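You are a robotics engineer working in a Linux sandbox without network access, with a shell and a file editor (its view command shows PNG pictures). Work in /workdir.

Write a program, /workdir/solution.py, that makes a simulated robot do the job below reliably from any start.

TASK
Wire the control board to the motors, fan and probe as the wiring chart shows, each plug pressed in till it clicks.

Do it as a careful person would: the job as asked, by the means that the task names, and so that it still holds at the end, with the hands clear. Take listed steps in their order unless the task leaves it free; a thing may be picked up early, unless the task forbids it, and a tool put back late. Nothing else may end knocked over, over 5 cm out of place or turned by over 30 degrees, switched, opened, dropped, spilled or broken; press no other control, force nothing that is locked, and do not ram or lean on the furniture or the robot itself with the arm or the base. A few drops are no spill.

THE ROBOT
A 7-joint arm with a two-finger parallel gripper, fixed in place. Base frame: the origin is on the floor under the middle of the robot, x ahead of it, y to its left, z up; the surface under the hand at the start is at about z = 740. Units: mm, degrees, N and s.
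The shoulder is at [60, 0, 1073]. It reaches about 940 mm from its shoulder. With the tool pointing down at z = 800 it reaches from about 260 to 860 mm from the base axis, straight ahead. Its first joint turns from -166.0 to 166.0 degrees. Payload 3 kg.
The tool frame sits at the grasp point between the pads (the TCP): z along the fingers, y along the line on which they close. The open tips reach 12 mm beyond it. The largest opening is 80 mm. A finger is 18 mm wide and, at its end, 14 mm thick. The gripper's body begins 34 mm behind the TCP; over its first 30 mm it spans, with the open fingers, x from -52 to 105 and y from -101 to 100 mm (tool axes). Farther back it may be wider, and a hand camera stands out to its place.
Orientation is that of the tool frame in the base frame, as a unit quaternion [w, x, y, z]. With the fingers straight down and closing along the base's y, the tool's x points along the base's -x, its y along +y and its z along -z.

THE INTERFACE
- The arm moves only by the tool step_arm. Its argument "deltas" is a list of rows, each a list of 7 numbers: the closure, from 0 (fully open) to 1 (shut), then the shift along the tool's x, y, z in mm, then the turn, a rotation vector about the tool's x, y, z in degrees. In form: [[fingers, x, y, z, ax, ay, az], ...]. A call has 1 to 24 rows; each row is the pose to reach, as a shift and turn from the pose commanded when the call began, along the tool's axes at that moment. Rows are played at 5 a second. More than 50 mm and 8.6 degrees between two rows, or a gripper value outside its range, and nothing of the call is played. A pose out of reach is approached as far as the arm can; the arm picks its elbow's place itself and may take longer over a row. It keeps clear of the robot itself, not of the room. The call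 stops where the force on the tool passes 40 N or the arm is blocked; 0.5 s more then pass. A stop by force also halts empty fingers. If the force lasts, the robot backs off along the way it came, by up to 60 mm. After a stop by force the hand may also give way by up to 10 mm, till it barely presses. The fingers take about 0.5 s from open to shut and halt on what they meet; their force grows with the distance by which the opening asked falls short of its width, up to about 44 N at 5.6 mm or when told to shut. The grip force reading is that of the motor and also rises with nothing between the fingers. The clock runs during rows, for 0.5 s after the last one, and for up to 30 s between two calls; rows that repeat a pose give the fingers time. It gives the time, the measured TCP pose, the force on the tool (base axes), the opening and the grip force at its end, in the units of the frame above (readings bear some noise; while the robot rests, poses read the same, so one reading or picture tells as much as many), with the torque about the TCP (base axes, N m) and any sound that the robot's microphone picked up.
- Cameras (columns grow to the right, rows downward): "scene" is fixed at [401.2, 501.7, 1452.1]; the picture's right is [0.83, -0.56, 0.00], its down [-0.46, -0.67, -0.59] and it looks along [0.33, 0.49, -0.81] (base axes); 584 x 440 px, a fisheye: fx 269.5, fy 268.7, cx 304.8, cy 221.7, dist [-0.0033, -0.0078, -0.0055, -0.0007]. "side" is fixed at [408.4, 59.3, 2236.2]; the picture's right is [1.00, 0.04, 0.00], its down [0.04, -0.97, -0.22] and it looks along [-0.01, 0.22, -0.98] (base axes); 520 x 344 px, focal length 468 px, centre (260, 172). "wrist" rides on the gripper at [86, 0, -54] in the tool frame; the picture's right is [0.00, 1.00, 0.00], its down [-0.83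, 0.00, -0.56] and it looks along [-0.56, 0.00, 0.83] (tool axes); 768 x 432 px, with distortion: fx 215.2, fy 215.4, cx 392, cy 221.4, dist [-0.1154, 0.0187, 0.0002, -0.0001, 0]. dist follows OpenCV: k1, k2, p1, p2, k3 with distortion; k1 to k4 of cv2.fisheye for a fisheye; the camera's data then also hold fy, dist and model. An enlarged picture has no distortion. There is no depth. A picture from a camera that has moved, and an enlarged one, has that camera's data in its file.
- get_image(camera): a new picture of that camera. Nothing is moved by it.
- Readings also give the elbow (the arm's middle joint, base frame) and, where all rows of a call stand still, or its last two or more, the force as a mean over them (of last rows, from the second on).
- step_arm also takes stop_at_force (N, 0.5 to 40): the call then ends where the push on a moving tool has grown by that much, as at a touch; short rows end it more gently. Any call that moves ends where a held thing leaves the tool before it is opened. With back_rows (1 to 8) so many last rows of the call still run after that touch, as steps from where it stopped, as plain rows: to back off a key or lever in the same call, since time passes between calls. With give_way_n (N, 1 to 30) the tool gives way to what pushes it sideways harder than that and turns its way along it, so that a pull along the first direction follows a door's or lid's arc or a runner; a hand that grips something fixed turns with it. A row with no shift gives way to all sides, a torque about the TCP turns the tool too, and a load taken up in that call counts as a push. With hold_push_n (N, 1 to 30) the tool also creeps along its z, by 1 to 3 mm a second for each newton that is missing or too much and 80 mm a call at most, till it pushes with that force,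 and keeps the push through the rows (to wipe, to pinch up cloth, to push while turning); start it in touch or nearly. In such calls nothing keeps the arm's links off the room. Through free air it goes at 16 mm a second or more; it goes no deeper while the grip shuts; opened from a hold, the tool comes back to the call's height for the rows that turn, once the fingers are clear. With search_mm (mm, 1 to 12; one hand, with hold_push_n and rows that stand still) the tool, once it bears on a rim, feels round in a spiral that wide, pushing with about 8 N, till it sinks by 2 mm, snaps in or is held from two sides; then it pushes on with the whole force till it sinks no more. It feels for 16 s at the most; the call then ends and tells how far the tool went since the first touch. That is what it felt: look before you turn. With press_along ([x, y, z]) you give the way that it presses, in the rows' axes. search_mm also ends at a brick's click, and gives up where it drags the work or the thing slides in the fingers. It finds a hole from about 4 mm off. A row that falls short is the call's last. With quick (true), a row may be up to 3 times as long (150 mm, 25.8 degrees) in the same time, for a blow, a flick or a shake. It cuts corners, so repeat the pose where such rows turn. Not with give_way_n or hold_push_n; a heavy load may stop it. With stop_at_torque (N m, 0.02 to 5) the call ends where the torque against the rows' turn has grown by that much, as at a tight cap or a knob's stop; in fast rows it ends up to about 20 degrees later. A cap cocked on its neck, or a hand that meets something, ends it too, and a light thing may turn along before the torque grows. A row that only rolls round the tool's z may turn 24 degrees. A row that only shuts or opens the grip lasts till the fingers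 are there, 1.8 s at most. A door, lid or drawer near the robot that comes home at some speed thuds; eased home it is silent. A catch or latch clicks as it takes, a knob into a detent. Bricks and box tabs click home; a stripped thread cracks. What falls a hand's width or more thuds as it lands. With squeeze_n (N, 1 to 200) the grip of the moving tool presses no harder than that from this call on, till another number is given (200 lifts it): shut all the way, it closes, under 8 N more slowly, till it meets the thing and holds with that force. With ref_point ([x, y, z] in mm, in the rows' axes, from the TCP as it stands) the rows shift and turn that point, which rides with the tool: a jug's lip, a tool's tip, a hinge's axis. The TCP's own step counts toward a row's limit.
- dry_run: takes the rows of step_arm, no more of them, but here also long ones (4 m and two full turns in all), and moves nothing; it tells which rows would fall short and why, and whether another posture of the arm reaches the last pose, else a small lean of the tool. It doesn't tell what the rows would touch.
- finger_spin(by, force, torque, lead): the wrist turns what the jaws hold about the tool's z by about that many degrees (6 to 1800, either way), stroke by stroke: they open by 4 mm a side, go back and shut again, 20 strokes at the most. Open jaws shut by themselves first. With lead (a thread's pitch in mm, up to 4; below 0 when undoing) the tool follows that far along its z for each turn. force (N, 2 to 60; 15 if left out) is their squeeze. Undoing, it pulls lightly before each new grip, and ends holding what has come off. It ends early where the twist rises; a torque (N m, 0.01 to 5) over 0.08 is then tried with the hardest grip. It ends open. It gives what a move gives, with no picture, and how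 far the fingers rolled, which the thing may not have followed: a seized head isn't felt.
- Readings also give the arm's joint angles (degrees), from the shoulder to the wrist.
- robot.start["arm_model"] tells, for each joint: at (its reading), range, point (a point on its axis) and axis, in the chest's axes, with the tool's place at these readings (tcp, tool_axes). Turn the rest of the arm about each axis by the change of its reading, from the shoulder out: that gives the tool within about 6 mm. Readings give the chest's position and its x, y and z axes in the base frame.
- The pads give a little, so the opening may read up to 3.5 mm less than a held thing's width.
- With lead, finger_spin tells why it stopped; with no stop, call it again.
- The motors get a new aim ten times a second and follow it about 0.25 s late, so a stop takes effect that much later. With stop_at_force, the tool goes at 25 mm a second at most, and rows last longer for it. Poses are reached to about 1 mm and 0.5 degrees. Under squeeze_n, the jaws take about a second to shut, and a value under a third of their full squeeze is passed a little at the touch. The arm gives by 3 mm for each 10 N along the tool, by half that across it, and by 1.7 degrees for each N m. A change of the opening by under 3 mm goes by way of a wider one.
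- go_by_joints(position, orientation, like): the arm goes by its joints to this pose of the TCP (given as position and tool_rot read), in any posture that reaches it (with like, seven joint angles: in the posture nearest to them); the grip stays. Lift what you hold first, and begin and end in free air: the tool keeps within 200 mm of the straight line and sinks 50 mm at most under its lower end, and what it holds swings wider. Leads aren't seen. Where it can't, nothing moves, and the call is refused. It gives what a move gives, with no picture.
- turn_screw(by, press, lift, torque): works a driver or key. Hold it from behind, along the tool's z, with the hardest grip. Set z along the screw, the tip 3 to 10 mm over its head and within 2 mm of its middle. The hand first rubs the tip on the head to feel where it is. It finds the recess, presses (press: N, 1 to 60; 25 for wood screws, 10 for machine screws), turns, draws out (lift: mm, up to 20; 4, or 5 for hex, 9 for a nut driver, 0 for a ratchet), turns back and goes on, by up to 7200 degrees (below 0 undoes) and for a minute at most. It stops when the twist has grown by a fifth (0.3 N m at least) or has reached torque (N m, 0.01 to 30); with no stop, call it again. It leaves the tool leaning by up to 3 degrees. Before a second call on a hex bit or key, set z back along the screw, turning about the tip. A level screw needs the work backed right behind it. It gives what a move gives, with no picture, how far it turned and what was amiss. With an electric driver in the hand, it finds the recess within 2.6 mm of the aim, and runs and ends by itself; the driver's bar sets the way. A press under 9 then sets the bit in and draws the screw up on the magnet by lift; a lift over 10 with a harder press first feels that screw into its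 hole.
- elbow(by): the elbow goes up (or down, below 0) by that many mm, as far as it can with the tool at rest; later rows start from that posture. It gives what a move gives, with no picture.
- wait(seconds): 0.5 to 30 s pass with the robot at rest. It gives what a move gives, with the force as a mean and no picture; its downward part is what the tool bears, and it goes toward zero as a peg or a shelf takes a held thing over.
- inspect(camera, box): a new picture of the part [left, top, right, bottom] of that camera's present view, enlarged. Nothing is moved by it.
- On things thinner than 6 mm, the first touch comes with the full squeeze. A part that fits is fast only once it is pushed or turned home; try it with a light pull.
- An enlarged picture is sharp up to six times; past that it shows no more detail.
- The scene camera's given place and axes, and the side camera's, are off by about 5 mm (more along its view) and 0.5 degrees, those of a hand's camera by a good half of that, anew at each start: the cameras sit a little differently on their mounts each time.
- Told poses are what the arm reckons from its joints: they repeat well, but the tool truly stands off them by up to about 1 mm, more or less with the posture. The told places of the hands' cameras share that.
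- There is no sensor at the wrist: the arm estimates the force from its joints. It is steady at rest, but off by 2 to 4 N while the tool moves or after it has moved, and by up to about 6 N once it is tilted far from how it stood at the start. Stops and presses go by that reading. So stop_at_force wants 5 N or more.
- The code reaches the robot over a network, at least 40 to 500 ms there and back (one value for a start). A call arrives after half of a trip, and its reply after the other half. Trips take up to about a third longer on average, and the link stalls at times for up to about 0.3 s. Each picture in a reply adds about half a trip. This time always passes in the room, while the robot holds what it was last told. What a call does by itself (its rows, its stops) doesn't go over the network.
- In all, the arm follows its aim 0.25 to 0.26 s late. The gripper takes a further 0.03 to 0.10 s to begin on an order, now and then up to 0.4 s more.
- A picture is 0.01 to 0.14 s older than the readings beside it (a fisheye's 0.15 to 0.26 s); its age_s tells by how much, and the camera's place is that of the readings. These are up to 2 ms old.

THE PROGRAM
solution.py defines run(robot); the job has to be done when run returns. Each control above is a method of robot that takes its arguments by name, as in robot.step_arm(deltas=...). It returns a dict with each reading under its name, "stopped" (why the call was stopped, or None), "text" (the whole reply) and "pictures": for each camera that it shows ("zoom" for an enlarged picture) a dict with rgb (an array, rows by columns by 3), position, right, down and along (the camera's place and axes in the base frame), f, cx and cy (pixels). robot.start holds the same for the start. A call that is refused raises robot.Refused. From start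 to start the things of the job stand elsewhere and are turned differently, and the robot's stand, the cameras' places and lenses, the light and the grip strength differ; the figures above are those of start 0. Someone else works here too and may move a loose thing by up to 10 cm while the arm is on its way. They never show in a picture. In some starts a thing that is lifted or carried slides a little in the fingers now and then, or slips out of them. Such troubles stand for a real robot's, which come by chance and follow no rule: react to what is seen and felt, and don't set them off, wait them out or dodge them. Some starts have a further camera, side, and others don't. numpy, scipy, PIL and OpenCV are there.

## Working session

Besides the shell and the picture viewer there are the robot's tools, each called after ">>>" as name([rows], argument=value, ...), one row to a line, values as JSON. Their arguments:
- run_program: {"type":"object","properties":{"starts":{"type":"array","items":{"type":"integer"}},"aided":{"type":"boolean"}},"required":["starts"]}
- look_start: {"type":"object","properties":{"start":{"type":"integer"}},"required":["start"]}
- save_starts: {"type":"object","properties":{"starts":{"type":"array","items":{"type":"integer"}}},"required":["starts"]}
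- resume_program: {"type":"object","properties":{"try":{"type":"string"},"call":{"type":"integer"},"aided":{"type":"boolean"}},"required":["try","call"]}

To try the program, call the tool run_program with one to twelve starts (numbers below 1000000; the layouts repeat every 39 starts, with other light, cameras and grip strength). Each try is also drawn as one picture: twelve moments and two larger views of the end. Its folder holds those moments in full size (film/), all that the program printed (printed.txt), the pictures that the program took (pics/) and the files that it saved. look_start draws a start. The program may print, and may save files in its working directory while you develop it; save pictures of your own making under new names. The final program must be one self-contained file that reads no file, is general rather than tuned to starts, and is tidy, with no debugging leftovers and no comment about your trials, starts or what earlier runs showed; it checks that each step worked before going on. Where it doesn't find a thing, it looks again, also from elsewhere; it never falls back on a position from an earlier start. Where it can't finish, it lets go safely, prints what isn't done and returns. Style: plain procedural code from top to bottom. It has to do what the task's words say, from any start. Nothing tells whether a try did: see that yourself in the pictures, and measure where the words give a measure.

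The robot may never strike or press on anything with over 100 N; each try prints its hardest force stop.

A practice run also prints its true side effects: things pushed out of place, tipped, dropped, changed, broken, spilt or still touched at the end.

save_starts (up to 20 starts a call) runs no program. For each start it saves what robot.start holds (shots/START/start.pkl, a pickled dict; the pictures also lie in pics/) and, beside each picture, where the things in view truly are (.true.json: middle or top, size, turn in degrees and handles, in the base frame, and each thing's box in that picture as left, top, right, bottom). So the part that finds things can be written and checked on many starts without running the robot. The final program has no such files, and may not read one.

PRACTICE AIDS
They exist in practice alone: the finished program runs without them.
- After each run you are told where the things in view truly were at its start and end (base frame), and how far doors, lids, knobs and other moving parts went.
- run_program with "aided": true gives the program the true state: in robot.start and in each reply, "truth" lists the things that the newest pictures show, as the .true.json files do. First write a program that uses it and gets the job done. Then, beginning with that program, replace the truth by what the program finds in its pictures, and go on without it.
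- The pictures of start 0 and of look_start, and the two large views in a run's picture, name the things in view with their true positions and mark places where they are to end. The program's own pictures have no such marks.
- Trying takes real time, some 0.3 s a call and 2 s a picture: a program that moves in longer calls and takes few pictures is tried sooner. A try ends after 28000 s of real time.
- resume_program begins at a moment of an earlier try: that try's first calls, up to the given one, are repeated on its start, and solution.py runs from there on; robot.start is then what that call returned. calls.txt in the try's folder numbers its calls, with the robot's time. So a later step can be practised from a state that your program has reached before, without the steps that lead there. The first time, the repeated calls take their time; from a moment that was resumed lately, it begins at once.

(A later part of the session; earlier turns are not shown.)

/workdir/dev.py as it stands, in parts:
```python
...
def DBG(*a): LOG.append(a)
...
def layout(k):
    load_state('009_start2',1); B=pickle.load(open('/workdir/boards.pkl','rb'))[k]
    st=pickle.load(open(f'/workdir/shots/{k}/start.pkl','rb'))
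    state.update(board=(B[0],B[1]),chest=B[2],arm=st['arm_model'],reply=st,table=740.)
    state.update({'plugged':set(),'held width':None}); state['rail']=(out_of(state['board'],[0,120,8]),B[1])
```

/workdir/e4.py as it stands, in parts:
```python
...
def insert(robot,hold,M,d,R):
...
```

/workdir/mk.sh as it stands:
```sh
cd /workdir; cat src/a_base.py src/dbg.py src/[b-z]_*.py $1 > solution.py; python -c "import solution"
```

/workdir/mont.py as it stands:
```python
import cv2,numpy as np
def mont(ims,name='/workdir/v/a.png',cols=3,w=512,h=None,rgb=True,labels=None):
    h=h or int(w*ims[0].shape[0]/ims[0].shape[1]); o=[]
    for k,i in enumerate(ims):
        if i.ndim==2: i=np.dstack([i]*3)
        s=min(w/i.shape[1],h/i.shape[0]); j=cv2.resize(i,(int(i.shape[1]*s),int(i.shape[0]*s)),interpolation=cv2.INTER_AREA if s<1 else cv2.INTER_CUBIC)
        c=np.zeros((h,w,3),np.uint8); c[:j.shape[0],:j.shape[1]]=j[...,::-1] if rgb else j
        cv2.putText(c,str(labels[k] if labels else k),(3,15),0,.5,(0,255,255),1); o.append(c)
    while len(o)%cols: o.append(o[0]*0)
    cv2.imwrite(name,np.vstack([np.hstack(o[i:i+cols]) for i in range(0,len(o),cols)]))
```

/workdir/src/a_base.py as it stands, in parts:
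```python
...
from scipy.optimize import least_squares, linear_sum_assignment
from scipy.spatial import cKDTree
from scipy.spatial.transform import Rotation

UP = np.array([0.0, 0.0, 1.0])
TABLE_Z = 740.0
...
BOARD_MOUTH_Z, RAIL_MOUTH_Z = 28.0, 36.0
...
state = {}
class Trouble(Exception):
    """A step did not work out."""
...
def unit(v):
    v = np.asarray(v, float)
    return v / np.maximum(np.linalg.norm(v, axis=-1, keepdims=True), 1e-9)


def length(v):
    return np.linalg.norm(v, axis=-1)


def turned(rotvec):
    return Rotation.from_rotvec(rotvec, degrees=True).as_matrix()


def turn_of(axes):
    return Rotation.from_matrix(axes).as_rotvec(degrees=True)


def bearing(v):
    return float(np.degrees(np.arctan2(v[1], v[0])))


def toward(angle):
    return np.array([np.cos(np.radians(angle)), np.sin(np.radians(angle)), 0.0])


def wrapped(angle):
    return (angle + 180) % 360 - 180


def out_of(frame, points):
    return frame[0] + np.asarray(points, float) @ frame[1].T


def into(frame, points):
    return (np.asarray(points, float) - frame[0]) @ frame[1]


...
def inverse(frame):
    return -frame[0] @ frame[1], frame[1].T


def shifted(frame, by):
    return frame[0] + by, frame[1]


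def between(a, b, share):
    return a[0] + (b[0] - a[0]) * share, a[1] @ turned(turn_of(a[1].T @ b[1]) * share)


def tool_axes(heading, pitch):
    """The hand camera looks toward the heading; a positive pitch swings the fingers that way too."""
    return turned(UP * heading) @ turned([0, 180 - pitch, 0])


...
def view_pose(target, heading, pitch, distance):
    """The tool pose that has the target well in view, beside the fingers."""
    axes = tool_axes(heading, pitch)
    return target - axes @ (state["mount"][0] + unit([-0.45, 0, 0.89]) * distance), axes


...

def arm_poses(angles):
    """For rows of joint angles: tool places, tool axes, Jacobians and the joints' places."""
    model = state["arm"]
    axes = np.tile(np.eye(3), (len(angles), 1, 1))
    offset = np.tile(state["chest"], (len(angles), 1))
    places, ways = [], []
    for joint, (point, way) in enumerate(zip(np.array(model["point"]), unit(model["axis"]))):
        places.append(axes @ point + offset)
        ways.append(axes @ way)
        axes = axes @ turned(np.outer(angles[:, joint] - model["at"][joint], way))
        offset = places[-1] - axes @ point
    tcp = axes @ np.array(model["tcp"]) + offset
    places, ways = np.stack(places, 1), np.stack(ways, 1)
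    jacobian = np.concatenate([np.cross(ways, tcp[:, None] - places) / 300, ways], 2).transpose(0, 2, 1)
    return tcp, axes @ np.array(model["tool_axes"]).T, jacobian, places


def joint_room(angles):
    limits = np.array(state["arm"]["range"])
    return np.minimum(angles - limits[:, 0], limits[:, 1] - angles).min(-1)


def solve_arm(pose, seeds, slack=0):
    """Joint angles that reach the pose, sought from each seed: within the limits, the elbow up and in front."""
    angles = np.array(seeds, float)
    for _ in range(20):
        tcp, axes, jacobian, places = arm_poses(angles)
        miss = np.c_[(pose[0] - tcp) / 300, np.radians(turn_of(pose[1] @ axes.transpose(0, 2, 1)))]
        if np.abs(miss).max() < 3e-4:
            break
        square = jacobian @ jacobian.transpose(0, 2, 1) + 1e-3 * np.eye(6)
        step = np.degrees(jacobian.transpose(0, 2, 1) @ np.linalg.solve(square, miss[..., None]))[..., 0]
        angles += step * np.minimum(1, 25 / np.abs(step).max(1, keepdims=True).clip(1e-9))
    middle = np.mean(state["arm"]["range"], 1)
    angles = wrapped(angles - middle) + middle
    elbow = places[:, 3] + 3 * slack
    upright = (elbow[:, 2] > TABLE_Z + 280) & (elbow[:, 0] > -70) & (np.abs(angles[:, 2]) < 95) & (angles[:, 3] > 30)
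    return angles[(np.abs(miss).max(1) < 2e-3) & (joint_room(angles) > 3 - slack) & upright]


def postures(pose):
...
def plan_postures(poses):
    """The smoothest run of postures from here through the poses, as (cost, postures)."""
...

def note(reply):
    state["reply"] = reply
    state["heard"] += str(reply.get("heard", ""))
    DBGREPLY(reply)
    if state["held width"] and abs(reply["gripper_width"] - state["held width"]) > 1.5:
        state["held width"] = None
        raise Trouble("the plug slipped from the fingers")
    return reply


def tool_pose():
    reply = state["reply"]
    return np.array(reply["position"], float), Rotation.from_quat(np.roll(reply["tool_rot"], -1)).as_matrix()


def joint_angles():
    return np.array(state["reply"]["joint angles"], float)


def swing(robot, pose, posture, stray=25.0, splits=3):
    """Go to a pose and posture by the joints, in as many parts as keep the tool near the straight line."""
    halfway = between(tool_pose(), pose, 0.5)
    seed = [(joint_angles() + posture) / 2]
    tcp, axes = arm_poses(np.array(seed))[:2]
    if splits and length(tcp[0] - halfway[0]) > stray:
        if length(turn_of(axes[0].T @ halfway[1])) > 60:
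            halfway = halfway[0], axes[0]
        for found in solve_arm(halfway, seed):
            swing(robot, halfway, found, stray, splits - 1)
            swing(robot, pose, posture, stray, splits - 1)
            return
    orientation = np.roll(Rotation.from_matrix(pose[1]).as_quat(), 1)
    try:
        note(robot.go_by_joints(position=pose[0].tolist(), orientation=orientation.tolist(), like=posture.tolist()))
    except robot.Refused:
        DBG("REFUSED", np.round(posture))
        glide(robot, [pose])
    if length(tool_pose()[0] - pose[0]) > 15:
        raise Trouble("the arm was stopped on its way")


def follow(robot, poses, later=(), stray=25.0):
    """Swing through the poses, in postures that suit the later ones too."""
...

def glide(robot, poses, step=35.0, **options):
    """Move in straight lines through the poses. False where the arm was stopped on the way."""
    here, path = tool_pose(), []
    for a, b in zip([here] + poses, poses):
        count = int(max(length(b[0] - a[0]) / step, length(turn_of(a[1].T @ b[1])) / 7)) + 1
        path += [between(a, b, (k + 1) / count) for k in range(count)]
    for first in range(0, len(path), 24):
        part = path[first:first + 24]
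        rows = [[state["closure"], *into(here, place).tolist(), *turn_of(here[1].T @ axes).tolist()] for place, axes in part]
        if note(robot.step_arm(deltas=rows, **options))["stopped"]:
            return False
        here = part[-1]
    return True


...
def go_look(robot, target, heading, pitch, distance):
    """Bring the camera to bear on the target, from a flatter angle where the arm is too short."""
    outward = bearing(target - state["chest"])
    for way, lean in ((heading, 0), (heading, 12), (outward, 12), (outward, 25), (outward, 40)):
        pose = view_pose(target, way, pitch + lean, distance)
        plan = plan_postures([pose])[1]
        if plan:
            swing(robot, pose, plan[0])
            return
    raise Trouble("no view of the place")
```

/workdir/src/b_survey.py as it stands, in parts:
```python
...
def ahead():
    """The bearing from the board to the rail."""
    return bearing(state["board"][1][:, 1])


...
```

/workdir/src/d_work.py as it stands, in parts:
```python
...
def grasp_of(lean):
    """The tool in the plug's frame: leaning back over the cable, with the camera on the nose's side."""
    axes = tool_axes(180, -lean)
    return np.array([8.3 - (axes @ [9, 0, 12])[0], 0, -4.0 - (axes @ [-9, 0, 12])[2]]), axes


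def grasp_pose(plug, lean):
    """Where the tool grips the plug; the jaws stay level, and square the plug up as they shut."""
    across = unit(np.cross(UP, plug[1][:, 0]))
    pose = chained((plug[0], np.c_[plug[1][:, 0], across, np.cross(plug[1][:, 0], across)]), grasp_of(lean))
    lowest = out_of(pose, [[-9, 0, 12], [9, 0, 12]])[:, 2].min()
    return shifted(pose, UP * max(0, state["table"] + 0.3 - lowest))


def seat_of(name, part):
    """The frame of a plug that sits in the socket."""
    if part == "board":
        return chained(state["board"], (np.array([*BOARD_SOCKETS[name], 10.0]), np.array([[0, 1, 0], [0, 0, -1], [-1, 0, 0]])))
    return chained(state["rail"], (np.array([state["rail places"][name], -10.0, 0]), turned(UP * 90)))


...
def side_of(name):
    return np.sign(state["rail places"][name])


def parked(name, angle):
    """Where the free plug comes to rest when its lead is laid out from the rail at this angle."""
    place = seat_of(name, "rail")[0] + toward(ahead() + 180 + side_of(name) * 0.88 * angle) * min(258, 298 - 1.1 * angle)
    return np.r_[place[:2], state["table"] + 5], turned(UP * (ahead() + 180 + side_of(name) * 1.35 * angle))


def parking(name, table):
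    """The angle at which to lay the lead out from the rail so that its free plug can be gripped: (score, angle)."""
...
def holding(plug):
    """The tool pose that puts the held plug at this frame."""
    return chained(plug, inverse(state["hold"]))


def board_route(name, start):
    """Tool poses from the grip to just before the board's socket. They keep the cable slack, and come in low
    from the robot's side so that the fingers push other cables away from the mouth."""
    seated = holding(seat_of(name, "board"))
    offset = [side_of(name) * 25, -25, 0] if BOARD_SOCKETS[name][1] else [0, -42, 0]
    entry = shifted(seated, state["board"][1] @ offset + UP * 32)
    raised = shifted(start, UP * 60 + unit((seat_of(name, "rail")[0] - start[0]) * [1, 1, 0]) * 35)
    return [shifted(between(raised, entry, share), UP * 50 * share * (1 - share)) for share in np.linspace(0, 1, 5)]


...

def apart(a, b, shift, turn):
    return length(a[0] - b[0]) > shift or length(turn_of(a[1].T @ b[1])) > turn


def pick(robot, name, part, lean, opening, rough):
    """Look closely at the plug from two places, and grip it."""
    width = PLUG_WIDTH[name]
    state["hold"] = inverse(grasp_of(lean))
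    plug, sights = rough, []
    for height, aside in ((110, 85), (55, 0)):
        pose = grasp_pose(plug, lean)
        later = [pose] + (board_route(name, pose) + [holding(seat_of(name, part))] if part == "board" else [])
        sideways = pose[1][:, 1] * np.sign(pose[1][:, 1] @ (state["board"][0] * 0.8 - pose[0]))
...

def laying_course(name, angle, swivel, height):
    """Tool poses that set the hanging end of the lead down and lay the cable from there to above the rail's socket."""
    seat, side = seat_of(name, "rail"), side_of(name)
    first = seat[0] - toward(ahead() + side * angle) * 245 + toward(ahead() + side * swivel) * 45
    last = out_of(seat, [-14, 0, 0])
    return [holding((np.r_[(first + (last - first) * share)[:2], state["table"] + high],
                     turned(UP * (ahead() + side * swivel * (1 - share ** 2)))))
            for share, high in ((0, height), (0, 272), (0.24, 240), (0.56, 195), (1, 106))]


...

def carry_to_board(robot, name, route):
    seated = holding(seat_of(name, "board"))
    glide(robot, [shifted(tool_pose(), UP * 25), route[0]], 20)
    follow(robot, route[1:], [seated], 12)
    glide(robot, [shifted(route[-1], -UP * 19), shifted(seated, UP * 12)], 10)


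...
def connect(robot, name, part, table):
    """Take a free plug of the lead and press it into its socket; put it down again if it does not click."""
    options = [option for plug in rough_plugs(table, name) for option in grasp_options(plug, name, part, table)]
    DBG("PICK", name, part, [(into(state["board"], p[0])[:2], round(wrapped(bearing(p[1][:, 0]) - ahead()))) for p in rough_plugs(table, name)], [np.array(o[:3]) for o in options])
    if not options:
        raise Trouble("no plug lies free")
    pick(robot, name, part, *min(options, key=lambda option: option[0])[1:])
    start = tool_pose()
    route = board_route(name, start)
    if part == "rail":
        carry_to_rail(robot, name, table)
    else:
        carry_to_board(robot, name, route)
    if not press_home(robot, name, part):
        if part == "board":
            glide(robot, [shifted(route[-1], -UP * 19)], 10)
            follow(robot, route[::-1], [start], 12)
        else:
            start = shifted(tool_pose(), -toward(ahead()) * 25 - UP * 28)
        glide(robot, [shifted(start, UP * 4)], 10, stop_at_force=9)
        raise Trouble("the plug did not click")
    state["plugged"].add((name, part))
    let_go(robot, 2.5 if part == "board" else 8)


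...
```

View /workdir/v/a.png

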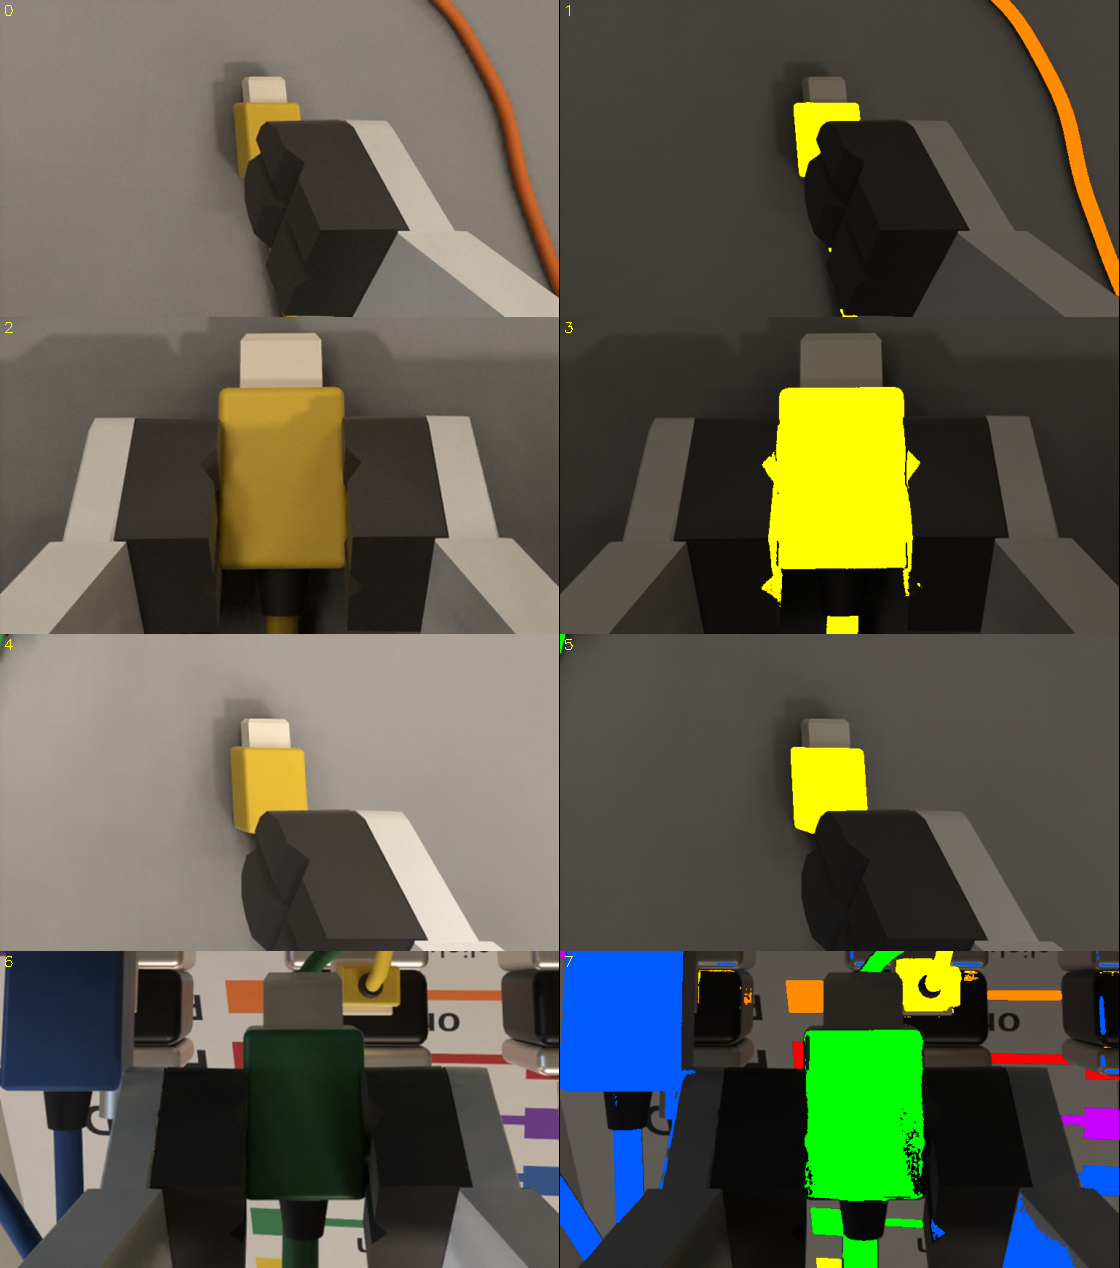

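```bash
cd /workdir && cp -r src src_012 && python - <<'E'
s=open('src/a_base.py').read()
a=s.index('def arm_poses('); b=s.index('def note(')
s=s[:a]+'''def arm_poses(angles):
    """For rows of joint angles: the tool's places and axes, and the joints' places and axes."""
    model = state["arm"]
    axes = np.tile(np.eye(3), (len(angles), 1, 1))
    offset = np.tile(state["chest"], (len(angles), 1))
    places, ways = [], []
    for turn, point, way in zip(np.radians(angles - model["at"]).T, np.array(model["point"]), unit(model["axis"])):
        places.append(axes @ point + offset)
        ways.append(axes @ way)
        cross, turn = np.cross(np.eye(3), way), turn[:, None, None]
        axes = axes @ (np.eye(3) + np.sin(turn) * cross + (1 - np.cos(turn)) * (cross @ cross))
        offset = places[-1] - axes @ point
    return axes @ model["tcp"] + offset, axes @ np.transpose(model["tool_axes"]), np.stack(places, 1), np.stack(ways, 1)


def jacobians(tcp, places, ways):
    return np.concatenate([np.cross(ways, tcp[:, None] - places) / 300, ways], 2).transpose(0, 2, 1)


def joint_room(angles):
    limits = np.array(state["arm"]["range"])
    return np.minimum(angles - limits[:, 0], limits[:, 1] - angles).min(-1)


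def solve_arm(pose, angles, slack):
    """Joint angles that reach the pose, sought from each row: within the limits, the elbow up and off the mast."""
    for _ in range(20):
        tcp, axes, places, ways = arm_poses(angles)
        miss = np.c_[(pose[0] - tcp) / 300, np.radians(turn_of(pose[1] @ axes.transpose(0, 2, 1)))]
        if np.abs(miss).max() < 3e-4:
            break
        jacobian = jacobians(tcp, places, ways)
        square = jacobian @ jacobian.transpose(0, 2, 1) + 1e-3 * np.eye(6)
        step = np.degrees(jacobian.transpose(0, 2, 1) @ np.linalg.solve(square, miss[..., None]))[..., 0]
        angles = angles + step * np.minimum(1, 25 / np.abs(step).max(1, keepdims=True).clip(1e-9))
    middle = np.mean(state["arm"]["range"], 1)
    angles = wrapped(angles - middle) + middle
    x, y, z = places[:, 3].T + 3 * slack
    upright = (z > TABLE_Z + 280) & (x > np.where(y > 0, -70, -150)) & (np.abs(angles[:, 2]) < 95 + slack)
    unfolded = (angles[:, 3] > 30) & (angles[:, 3] < 165 + slack)
    return angles[(np.abs(miss).max(1) < 2e-3) & (joint_room(angles) > 3 - slack) & upright & unfolded]


def postures(pose):
    """An even spread of the postures that reach the pose, and how awkward each is."""
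    azimuth, chance = bearing(pose[0] - state["chest"]), np.random.default_rng(0)
    angles = solve_arm(pose, chance.uniform([azimuth - 90, -10, -70, 50, -160, -20, -200],
                                            [azimuth + 90, 80, 70, 150, 160, 100, 110], (100, 7)), 20)
    if len(angles):
        angles = solve_arm(pose, chance.choice(angles, 300) + chance.normal(0, 20, (300, 7)), 0)
    if not len(angles):
        return angles, np.zeros(0)
    tcp, _, places, ways = arm_poses(angles)
    freedom = np.linalg.svd(jacobians(tcp, places, ways), compute_uv=False)[:, -1]
    behind = np.maximum(0, np.where(places[:, 3, 1] > 0, 100, 20) - places[:, 3, 0])
    cost = (12 / joint_room(angles)) ** 2 + (0.06 / freedom) ** 2 + (angles[:, 2] / 80) ** 2 + (behind / 90) ** 2
    kept = []
    for k in np.argsort(cost):
        if length(angles[kept] - angles[k]).min(initial=99) > 13:
            kept.append(k)
    return angles[kept], cost[kept]


def move_costs(a, b, first, second, usual):
    """For each pair of postures at two poses: a cost for the joints' travel, and for straying near the table."""
    change = second - first[:, None]
    usual += 0.15 * length(b[0] - a[0]) + 0.4 * length(turn_of(a[1].T @ b[1]))
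    cost = 0.5 + (length(change) / usual) ** 2
    for share in (0.2, 0.5, 0.8):
        place, axes = between(a, b, share)
        tcp, tool, _, _ = arm_poses((first[:, None] + change * share).reshape(-1, 7))
        stray = length((tcp - place) * [1, 1, 2]) + 60 * length(tool[:, 2] - axes[2])
        cost += (stray.reshape(cost.shape) / (20 + 0.5 * max(0, place[2] - TABLE_Z - 80))) ** 4
    return cost


def plan_moves(poses, later=()):
    """The smoothest run of postures from here through the poses and the later ones; clear of the table, the arm
    may change its posture on the spot. Returns the cost and the (pose, posture) steps, without the later ones."""
    stops = [tool_pose(), tool_pose(), *poses, *later]
    layers = [(joint_angles()[None], 0)] + [postures(pose) for pose in stops[1:]]
    layer_of = np.concatenate([np.full(len(layer[0]), k) for k, layer in enumerate(layers)])
    links = [(0, 2)] + [(k - 1, k) for k in range(1, len(stops))]
    links += [(k, k) for k in range(1, len(stops)) if stops[k][0][2] > TABLE_Z + 65]
    graph = np.zeros((len(layer_of), len(layer_of)))
    for a, b in links:
        costs = move_costs(stops[a], stops[b], layers[a][0], layers[b][0], 150 if a < b == 2 else 60)
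        graph[np.ix_(layer_of == a, layer_of == b)] = costs + layers[b][1]
    total, previous = dijkstra(graph, indices=0, return_predecessors=True)
    total[layer_of < len(stops) - 1] = np.inf
    angles, node, steps = np.vstack([layer[0] for layer in layers]), total.argmin(), []
    while node > 0:
        if layer_of[node] < len(poses) + 2:
            steps.insert(0, (stops[layer_of[node]], angles[node]))
        node = previous[node]
    return total.min(), steps


'''+s[b:]
a=s.index('def swing('); b=s.index('def glide(')
s=s[:a]+'''def follow(robot, poses, later=()):
    """Go through the poses by the joints, in postures that suit the later ones too."""
    cost, steps = plan_moves(poses, later)
    DBG("plan", cost, len(poses), len(steps))
    if not steps:
        raise Trouble("a place is out of reach")
    for pose, posture in steps:
        orientation = np.roll(Rotation.from_matrix(pose[1]).as_quat(), 1)
        try:
            note(robot.go_by_joints(position=pose[0].tolist(), orientation=orientation.tolist(), like=posture.tolist()))
        except robot.Refused:
            DBG("REFUSED", np.round(posture))
            glide(robot, [pose])
        if apart(pose, tool_pose(), 15, 15):
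            raise Trouble("the arm was stopped on its way")


'''+s[b:]
s=s.replace('''        plan = plan_postures([pose])[1]
        if plan:
            swing(robot, pose, plan[0])
            return
''','''        if postures(pose)[1].min(initial=99) < 10:
            return follow(robot, [pose])
''')
s=s.replace('''def tool_axes(''','''def apart(a, b, shifts, turn):
    """Whether two frames differ by more than the shifts along the first one's axes, or by more than the turn."""
    return length(into(a, b[0]) / shifts) > 1 or length(turn_of(a[1].T @ b[1])) > turn


def tool_axes(''')
s=s.replace('from scipy.spatial import cKDTree\n','from scipy.sparse.csgraph import dijkstra\nfrom scipy.spatial import cKDTree\n')
open('src/a_base.py','w').write(s)

s=open('src/d_work.py').read()
a=s.index('def apart('); b=s.index('def pick(')
s=s[:a]+s[b:]
a=s.index('def laying_course('); b=s.index('def carry_to_board(')
s=s[:a]+'''def hoist(height):
    """The tool pose, above the table's middle, that lets the held lead hang free."""
    x, y, _ = into(state["board"], tool_pose()[0])
    place = out_of(state["board"], [np.clip(x, -270, 270), np.clip(y, -30, 20), height - BOARD_MOUTH_Z])
    return place, turned(toward(bearing(place) - 90) * 20) @ tool_axes(bearing(-tool_pose()[1][:, 0]), -10)


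def laying_course(name, angle, height):
    """Tool poses that set the hanging end of the lead down and lay the cable from there to above the rail's socket."""
    seat = seat_of(name, "rail")
    landing = seat[0] - toward(ahead() + side_of(name) * angle) * 245
    swivel = min(side_of(name) * angle, wrapped(bearing(landing - state["chest"]) - ahead()))
    first, last = landing + toward(ahead() + swivel) * 45, out_of(seat, [-14, 0, 0])
    return [holding((np.r_[(first + (last - first) * share)[:2], state["table"] + high],
                     turned(UP * (ahead() + swivel * (1 - share)))))
            for share, high in ((0, height), (0, 272), (0.24, 240), (0.56, 195), (1, 106))]


def carry_to_rail(robot, name, table):
    """Lift the whole lead, lay it out toward a free place, and bring the held plug before its socket."""
    seat, angle = seat_of(name, "rail"), parking(name, table)[1]
    glide(robot, [shifted(tool_pose(), UP * 70)], 20)
    height = 400 if into(state["board"], tool_pose()[0])[0] * side_of(name) < 100 else 320
    before = holding(shifted(seat, -seat[1][:, 0] * 12))
    DBG("LAY", angle, into(state["board"], parked(name, angle)[0]))
    follow(robot, [hoist(height), *laying_course(name, angle, height)], [before])
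    glide(robot, [before], 15)


'''+s[b:]
s=s.replace(", [seated], 12)",", [seated])").replace(", [start], 12)",", [start])")
open('src/d_work.py','w').write(s)
E
cat >> dev.py <<'E'
def put(pose,q=None):
    if q is None: q=postures(pose)[0][0]
    state['reply']=dict(state['reply'],position=pose[0],tool_rot=np.roll(Rotation.from_matrix(pose[1]).as_quat(),1)); state['reply']['joint angles']=q
def stray_of(steps):
    a,qa=tool_pose(),joint_angles(); o=[]
    for b,qb in steps:
        S=np.linspace(0,1,11); tcp=arm_poses(qa+S[:,None]*(qb-qa))[0]; d=tcp-(a[0]+S[:,None]*(b[0]-a[0])); o.append((length(d).max(),d[:,2].min(),np.abs(qb-qa).max())); a,qa=b,qb
    return np.array(o)
E
cat > t4.py <<'E'
exec(open('dev.py').read())
def sim(poses,later=()):
    c,st=plan_moves(poses,later)
    if not st: return 'NONE'
    s=stray_of(st); put(*st[-1]); return f'{c:.0f}/{len(st)}/{s[:,0].max():.0f}/{s[:,1].min():.0f}'
for k in map(int,sys.argv[1:]):
    layout(k); print('layout',k); t=time.time()
    over=view_pose(out_of(state['board'],[0,20,-23]),ahead(),-24,430)
    for name,angle in (('FEED',45),('Z',75),('PROBE',37),('X',67),('FAN',37)):
        state['hold']=inverse(grasp_of(25)); seat=seat_of(name,'rail'); before=holding(shifted(seat,-seat[1][:,0]*12))
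        put(over); o=[name,sim(laying_course(name,angle,400),[before]),joint_angles().round().astype(int),'|']
        for lean in (45,48,51):
            state['hold']=inverse(grasp_of(lean)); pose=grasp_pose(parked(name,angle),lean); route=board_route(name,pose); S=holding(seat_of(name,'board'))
            put(over); sim([shifted(pose,UP*110),route[0]],route[1:]+[S]); o+=[sim(route[1:],[S])]
        print(*o,joint_angles().round().astype(int))
    print(time.time()-t)
E
(OMP_NUM_THREADS=1 python t4.py 5 14 38 > /tmp/o1 & OMP_NUM_THREADS=1 python t4.py 7 37 29 > /tmp/o2; wait); cat /tmp/o1 /tmp/o2
```

```text
layout 5
FEED 13/5/27/-7 [ -37   19   20  145  -18   -7 -182] | 11/4/12/-7 11/4/7/-7 9/4/6/-6 [-118   59   65  154 -147   25   73]
Z 7/5/47/-19 [ -59   24   31  139  -34   -2 -178] | 10/4/11/-5 11/4/8/-8 9/4/9/-7 [-115   58   67  157 -149   29   79]
PROBE 9/5/48/-16 [ -76   32   41  132  -45    5 -179] | 10/4/13/-7 10/4/12/-7 9/4/10/-5 [  41   16  -61  158  136   34 -147]
X 6/5/14/-3 [ -13   17    1  146  -34   -8 -158] | 29/4/8/-7 14/4/8/-7 11/4/7/-7 [  87   37  -72  160  151   35 -120]
FAN 6/5/29/-0 [-18  19  21 136 -83   7 -98] | NONE 32/4/7/-6 15/4/9/-8 [ 102   45  -72  164  155   35 -107]
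13.7843017578125
layout 14
FEED 7/5/27/-4 [  23   17   12  146   -9   -8 -183] | 14/4/9/-8 11/4/10/-8 11/4/10/-9 [ -67   57   67  157 -150   31   82]
Z 6/5/46/-19 [   0   21   23  143  -23   -5 -181] | 19/4/10/-8 12/4/9/-8 10/4/7/-6 [ -66   61   68  160 -149   37   82]
PROBE 9/5/47/-16 [ -18   26   34  137  -32    0 -183] | 13/4/12/-7 11/4/8/-7 10/4/8/-7 [ -78   61   65  158 -148   27   69]
X 6/5/14/-8 [   3   22   32  136  -87    5 -109] | NONE 13/4/9/-5 12/5/9/-5 [ -50   48   71  161 -150   39  105]
FAN 6/5/29/-1 [ 38  20  16 134 -77   8 -98] | NONE 608/4/23/-17 16/4/7/-5 [ -45   44   74  165 -149   43  113]
13.168770790100098
layout 38
FEED 6/5/28/-2 [  12   22   -7  138   -1   -4 -173] | 13/4/8/-6 10/4/8/-7 9/4/7/-6 [ -88   58   70  155 -144   45   96]
Z 6/5/42/-16 [  -8   21    4  138   -4   -4 -180] | 11/4/7/-6 10/4/7/-7 9/4/8/-7 [ -84   59   71  155 -142   49   99]
PROBE 7/5/45/-1 [ -27   23   15  136  -10   -3 -185] | 21/4/7/-5 12/4/8/-6 10/4/8/-8 [ -97   56   70  157 -147   40   95]
X 5/5/15/-7 [ -11   24   17  128  -69    8 -111] | 11/4/8/-7 9/4/6/-6 8/4/8/-8 [104  53 -64 145 146  21 -84]
FAN 4/5/28/-7 [  15   28    6  121  -55   14 -108] | 14/4/9/-7 11/4/8/-6 11/4/8/-6 [105  47 -61 143 154  13 -92]
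12.825587034225464
layout 7
FEED 7/5/26/-8 [  11   21   18  141  -17   -5 -181] | 10/4/8/-7 10/4/8/-8 9/4/8/-6 [ -65   55   65  150 -148   23   81]
Z 6/5/44/-19 [  -7   25   28  136  -23   -1 -186] | 9/4/7/-4 9/4/5/-5 9/4/8/-7 [ -65   58   67  154 -147   30   80]
PROBE 7/5/46/-15 [ -25   32   38  129  -37    6 -183] | 9/4/12/-7 9/4/8/-8 9/4/8/-6 [ -73   56   64  150 -146   19   71]
X 6/5/13/-3 [  30   19    4  141  -37   -6 -154] | 20/4/10/-8 12/5/6/-3 12/4/8/-6 [ 121   29  -66  155  153   29 -130]
FAN 6/5/29/-0 [  67   20  -17  139  -39   -4 -133] | NONE 16/4/9/-6 12/4/8/-5 [ -51   48   71  161 -151   38  105]
13.003946781158447
layout 37
FEED 6/5/29/-1 [  53   22   -5  136  -12   -3 -164] | 12/4/7/-6 10/4/9/-6 9/4/6/-4 [ -42   56   70  153 -143   43   98]
Z 5/5/41/-16 [  35   22    5  136   -7   -4 -179] | 11/4/7/-7 9/4/7/-6 9/4/9/-8 [ -38   59   71  154 -142   48   98]
PROBE 6/5/46/-2 [  17   24   15  135  -10   -2 -186] | 19/4/10/-9 11/4/8/-7 10/4/8/-7 [ -46   46   69  154 -149   33  105]
X 5/5/15/-7 [  59   23   -8  132  -38    0 -135] | 89/4/16/-6 58/4/32/-19 17/4/19/-10 [ -29   64   72  153 -139   58  101]
FAN 5/5/28/-7 [  61   28    5  120  -53   14 -110] | 13/4/11/-8 13/4/10/-7 11/4/10/-6 [ -22   61   73  155 -137   61  108]
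12.75338363647461
layout 29Traceback (most recent call last):
  File "/workdir/t4.py", line 11, in <module>
    put(over); o=[name,sim(laying_course(name,angle,400),[before]),joint_angles().round().astype(int),'|']
    ~~~^^^^^^
  File "<string>", line 42, in put
IndexError: index 0 is out of bounds for axis 0 with size 0
```

```bash
cd /workdir && python - <<'E'
s=open('src/d_work.py').read()
s=s.replace('''    return [shifted(between(raised, entry, share), UP * 50 * share * (1 - share)) for share in np.linspace(0, 1, 5)]
''','''    squared = between(raised, entry, 0.4)[0] + UP * 18, tool_axes(ahead(), -30)
    return [raised, between(raised, squared, 0.5)] + [between(squared, entry, share) for share in np.linspace(0, 1, 4)]
''')
s=s.replace("offset = [side_of(name) * 25, -25, 0] if","offset = [side_of(name) * 25, -15, 0] if")
open('src/d_work.py','w').write(s)
E
sed -i 's/ahead(),-24,430)/ahead(),-12,400)/' t4.py
(OMP_NUM_THREADS=1 python t4.py 5 14 > /tmp/o1 & OMP_NUM_THREADS=1 python t4.py 37 29 > /tmp/o2; wait); cat /tmp/o1 /tmp/o2
```

```text
layout 5
FEED 13/5/27/-7 [ -37   19   20  145  -18   -7 -182] | 13/5/11/-6 12/5/11/-6 11/5/10/-4 [  55   22  -65  157  141   35 -140]
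Z 7/5/46/-5 [ -59   24   31  139  -34   -2 -178] | 15/6/16/-5 14/5/14/-5 12/5/15/-5 [  58   19  -64  157  148   31 -144]
PROBE 9/5/45/-10 [ -76   32   41  132  -45    5 -179] | 12/5/12/-7 11/5/10/-5 10/5/9/-4 [  42   18  -61  157  135   35 -145]
X 6/5/17/-4 [ -13   17    1  146  -34   -8 -158] | 38/5/15/-10 17/6/13/-8 13/5/12/-7 [  87   37  -72  160  151   35 -120]
FAN 6/5/28/-3 [-18  19  21 136 -83   7 -98] | NONE 26/5/12/-7 15/5/10/-5 [ -98   45   72  163 -153   37  108]
15.83977484703064
layout 14
FEED 7/5/21/-7 [  23   17   12  146   -9   -8 -183] | 17/5/12/-9 13/5/12/-7 12/5/11/-7 [ -67   57   67  157 -150   31   82]
Z 6/5/45/-7 [   0   21   23  143  -23   -5 -181] | 25/6/15/-8 16/5/15/-7 13/5/14/-7 [ -66   61   68  160 -149   37   82]
PROBE 9/5/44/-16 [ -18   26   34  137  -32    0 -183] | 15/5/12/-6 13/5/10/-5 11/5/10/-4 [  99   18  -64  158  144   32 -145]
X 6/5/18/-8 [   3   22   32  136  -87    5 -109] | NONE 16/5/15/-8 14/6/12/-6 [ -50   48   71  161 -150   39  105]
FAN 6/5/29/-5 [ 38  20  16 134 -77   8 -98] | NONE 20/5/11/-6 14/5/11/-6 [ -46   49   73  164 -148   45  108]
14.966896533966064
layout 37
FEED 6/5/20/-3 [  53   22   -5  136  -12   -3 -164] | 14/5/11/-6 12/5/11/-8 11/5/10/-7 [ -37   47   68  152 -144   37  107]
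Z 5/5/41/-10 [  35   22    5  136   -7   -4 -179] | 15/5/13/-9 13/5/12/-7 12/5/12/-6 [ -34   51   70  152 -142   43  106]
PROBE 6/5/38/-6 [  17   24   15  135  -10   -2 -186] | 20/5/12/-8 13/5/12/-7 11/5/11/-7 [ -49   54   69  154 -146   37   96]
X 5/5/16/-4 [  59   23   -8  132  -38    0 -135] | 17/7/16/-9 15/6/15/-7 13/6/16/-8 [ -29   64   72  153 -139   58  101]
FAN 5/5/27/-6 [  61   28    5  120  -53   14 -110] | 15/6/11/-8 14/5/11/-7 12/5/11/-7 [ -22   62   73  153 -137   61  107]
14.368393898010254
layout 29
FEED 5/5/20/-4 [  42   40    6  102  -18   13 -163] | 11/5/14/-8 10/5/14/-7 9/5/16/-6 [ 100   43  -44  120  136   15 -104]
Z 5/5/33/-11 [  29   41   13  102  -24   14 -166] | 12/5/16/-6 11/5/16/-7 11/5/14/-7 [ -10   51   57  125 -129   32   99]
PROBE 5/5/33/-5 [  18   43   19  100  -26   15 -172] | 11/5/16/-7 10/5/17/-3 9/5/15/-6 [ 100   43  -48  124  136   20 -107]
X 5/5/20/-5 [  43   42   10   99  -32   17 -146] | 13/6/16/-7 12/6/15/-5 11/5/11/-6 [ 78  37 -17 134  10 -26  12]
FAN 4/5/22/-7 [  60   47    5   88  -29   24 -137] | 11/5/12/-5 10/5/13/-7 9/5/12/-5 [   1   51   58  125 -125   40  105]
14.334841251373291
```

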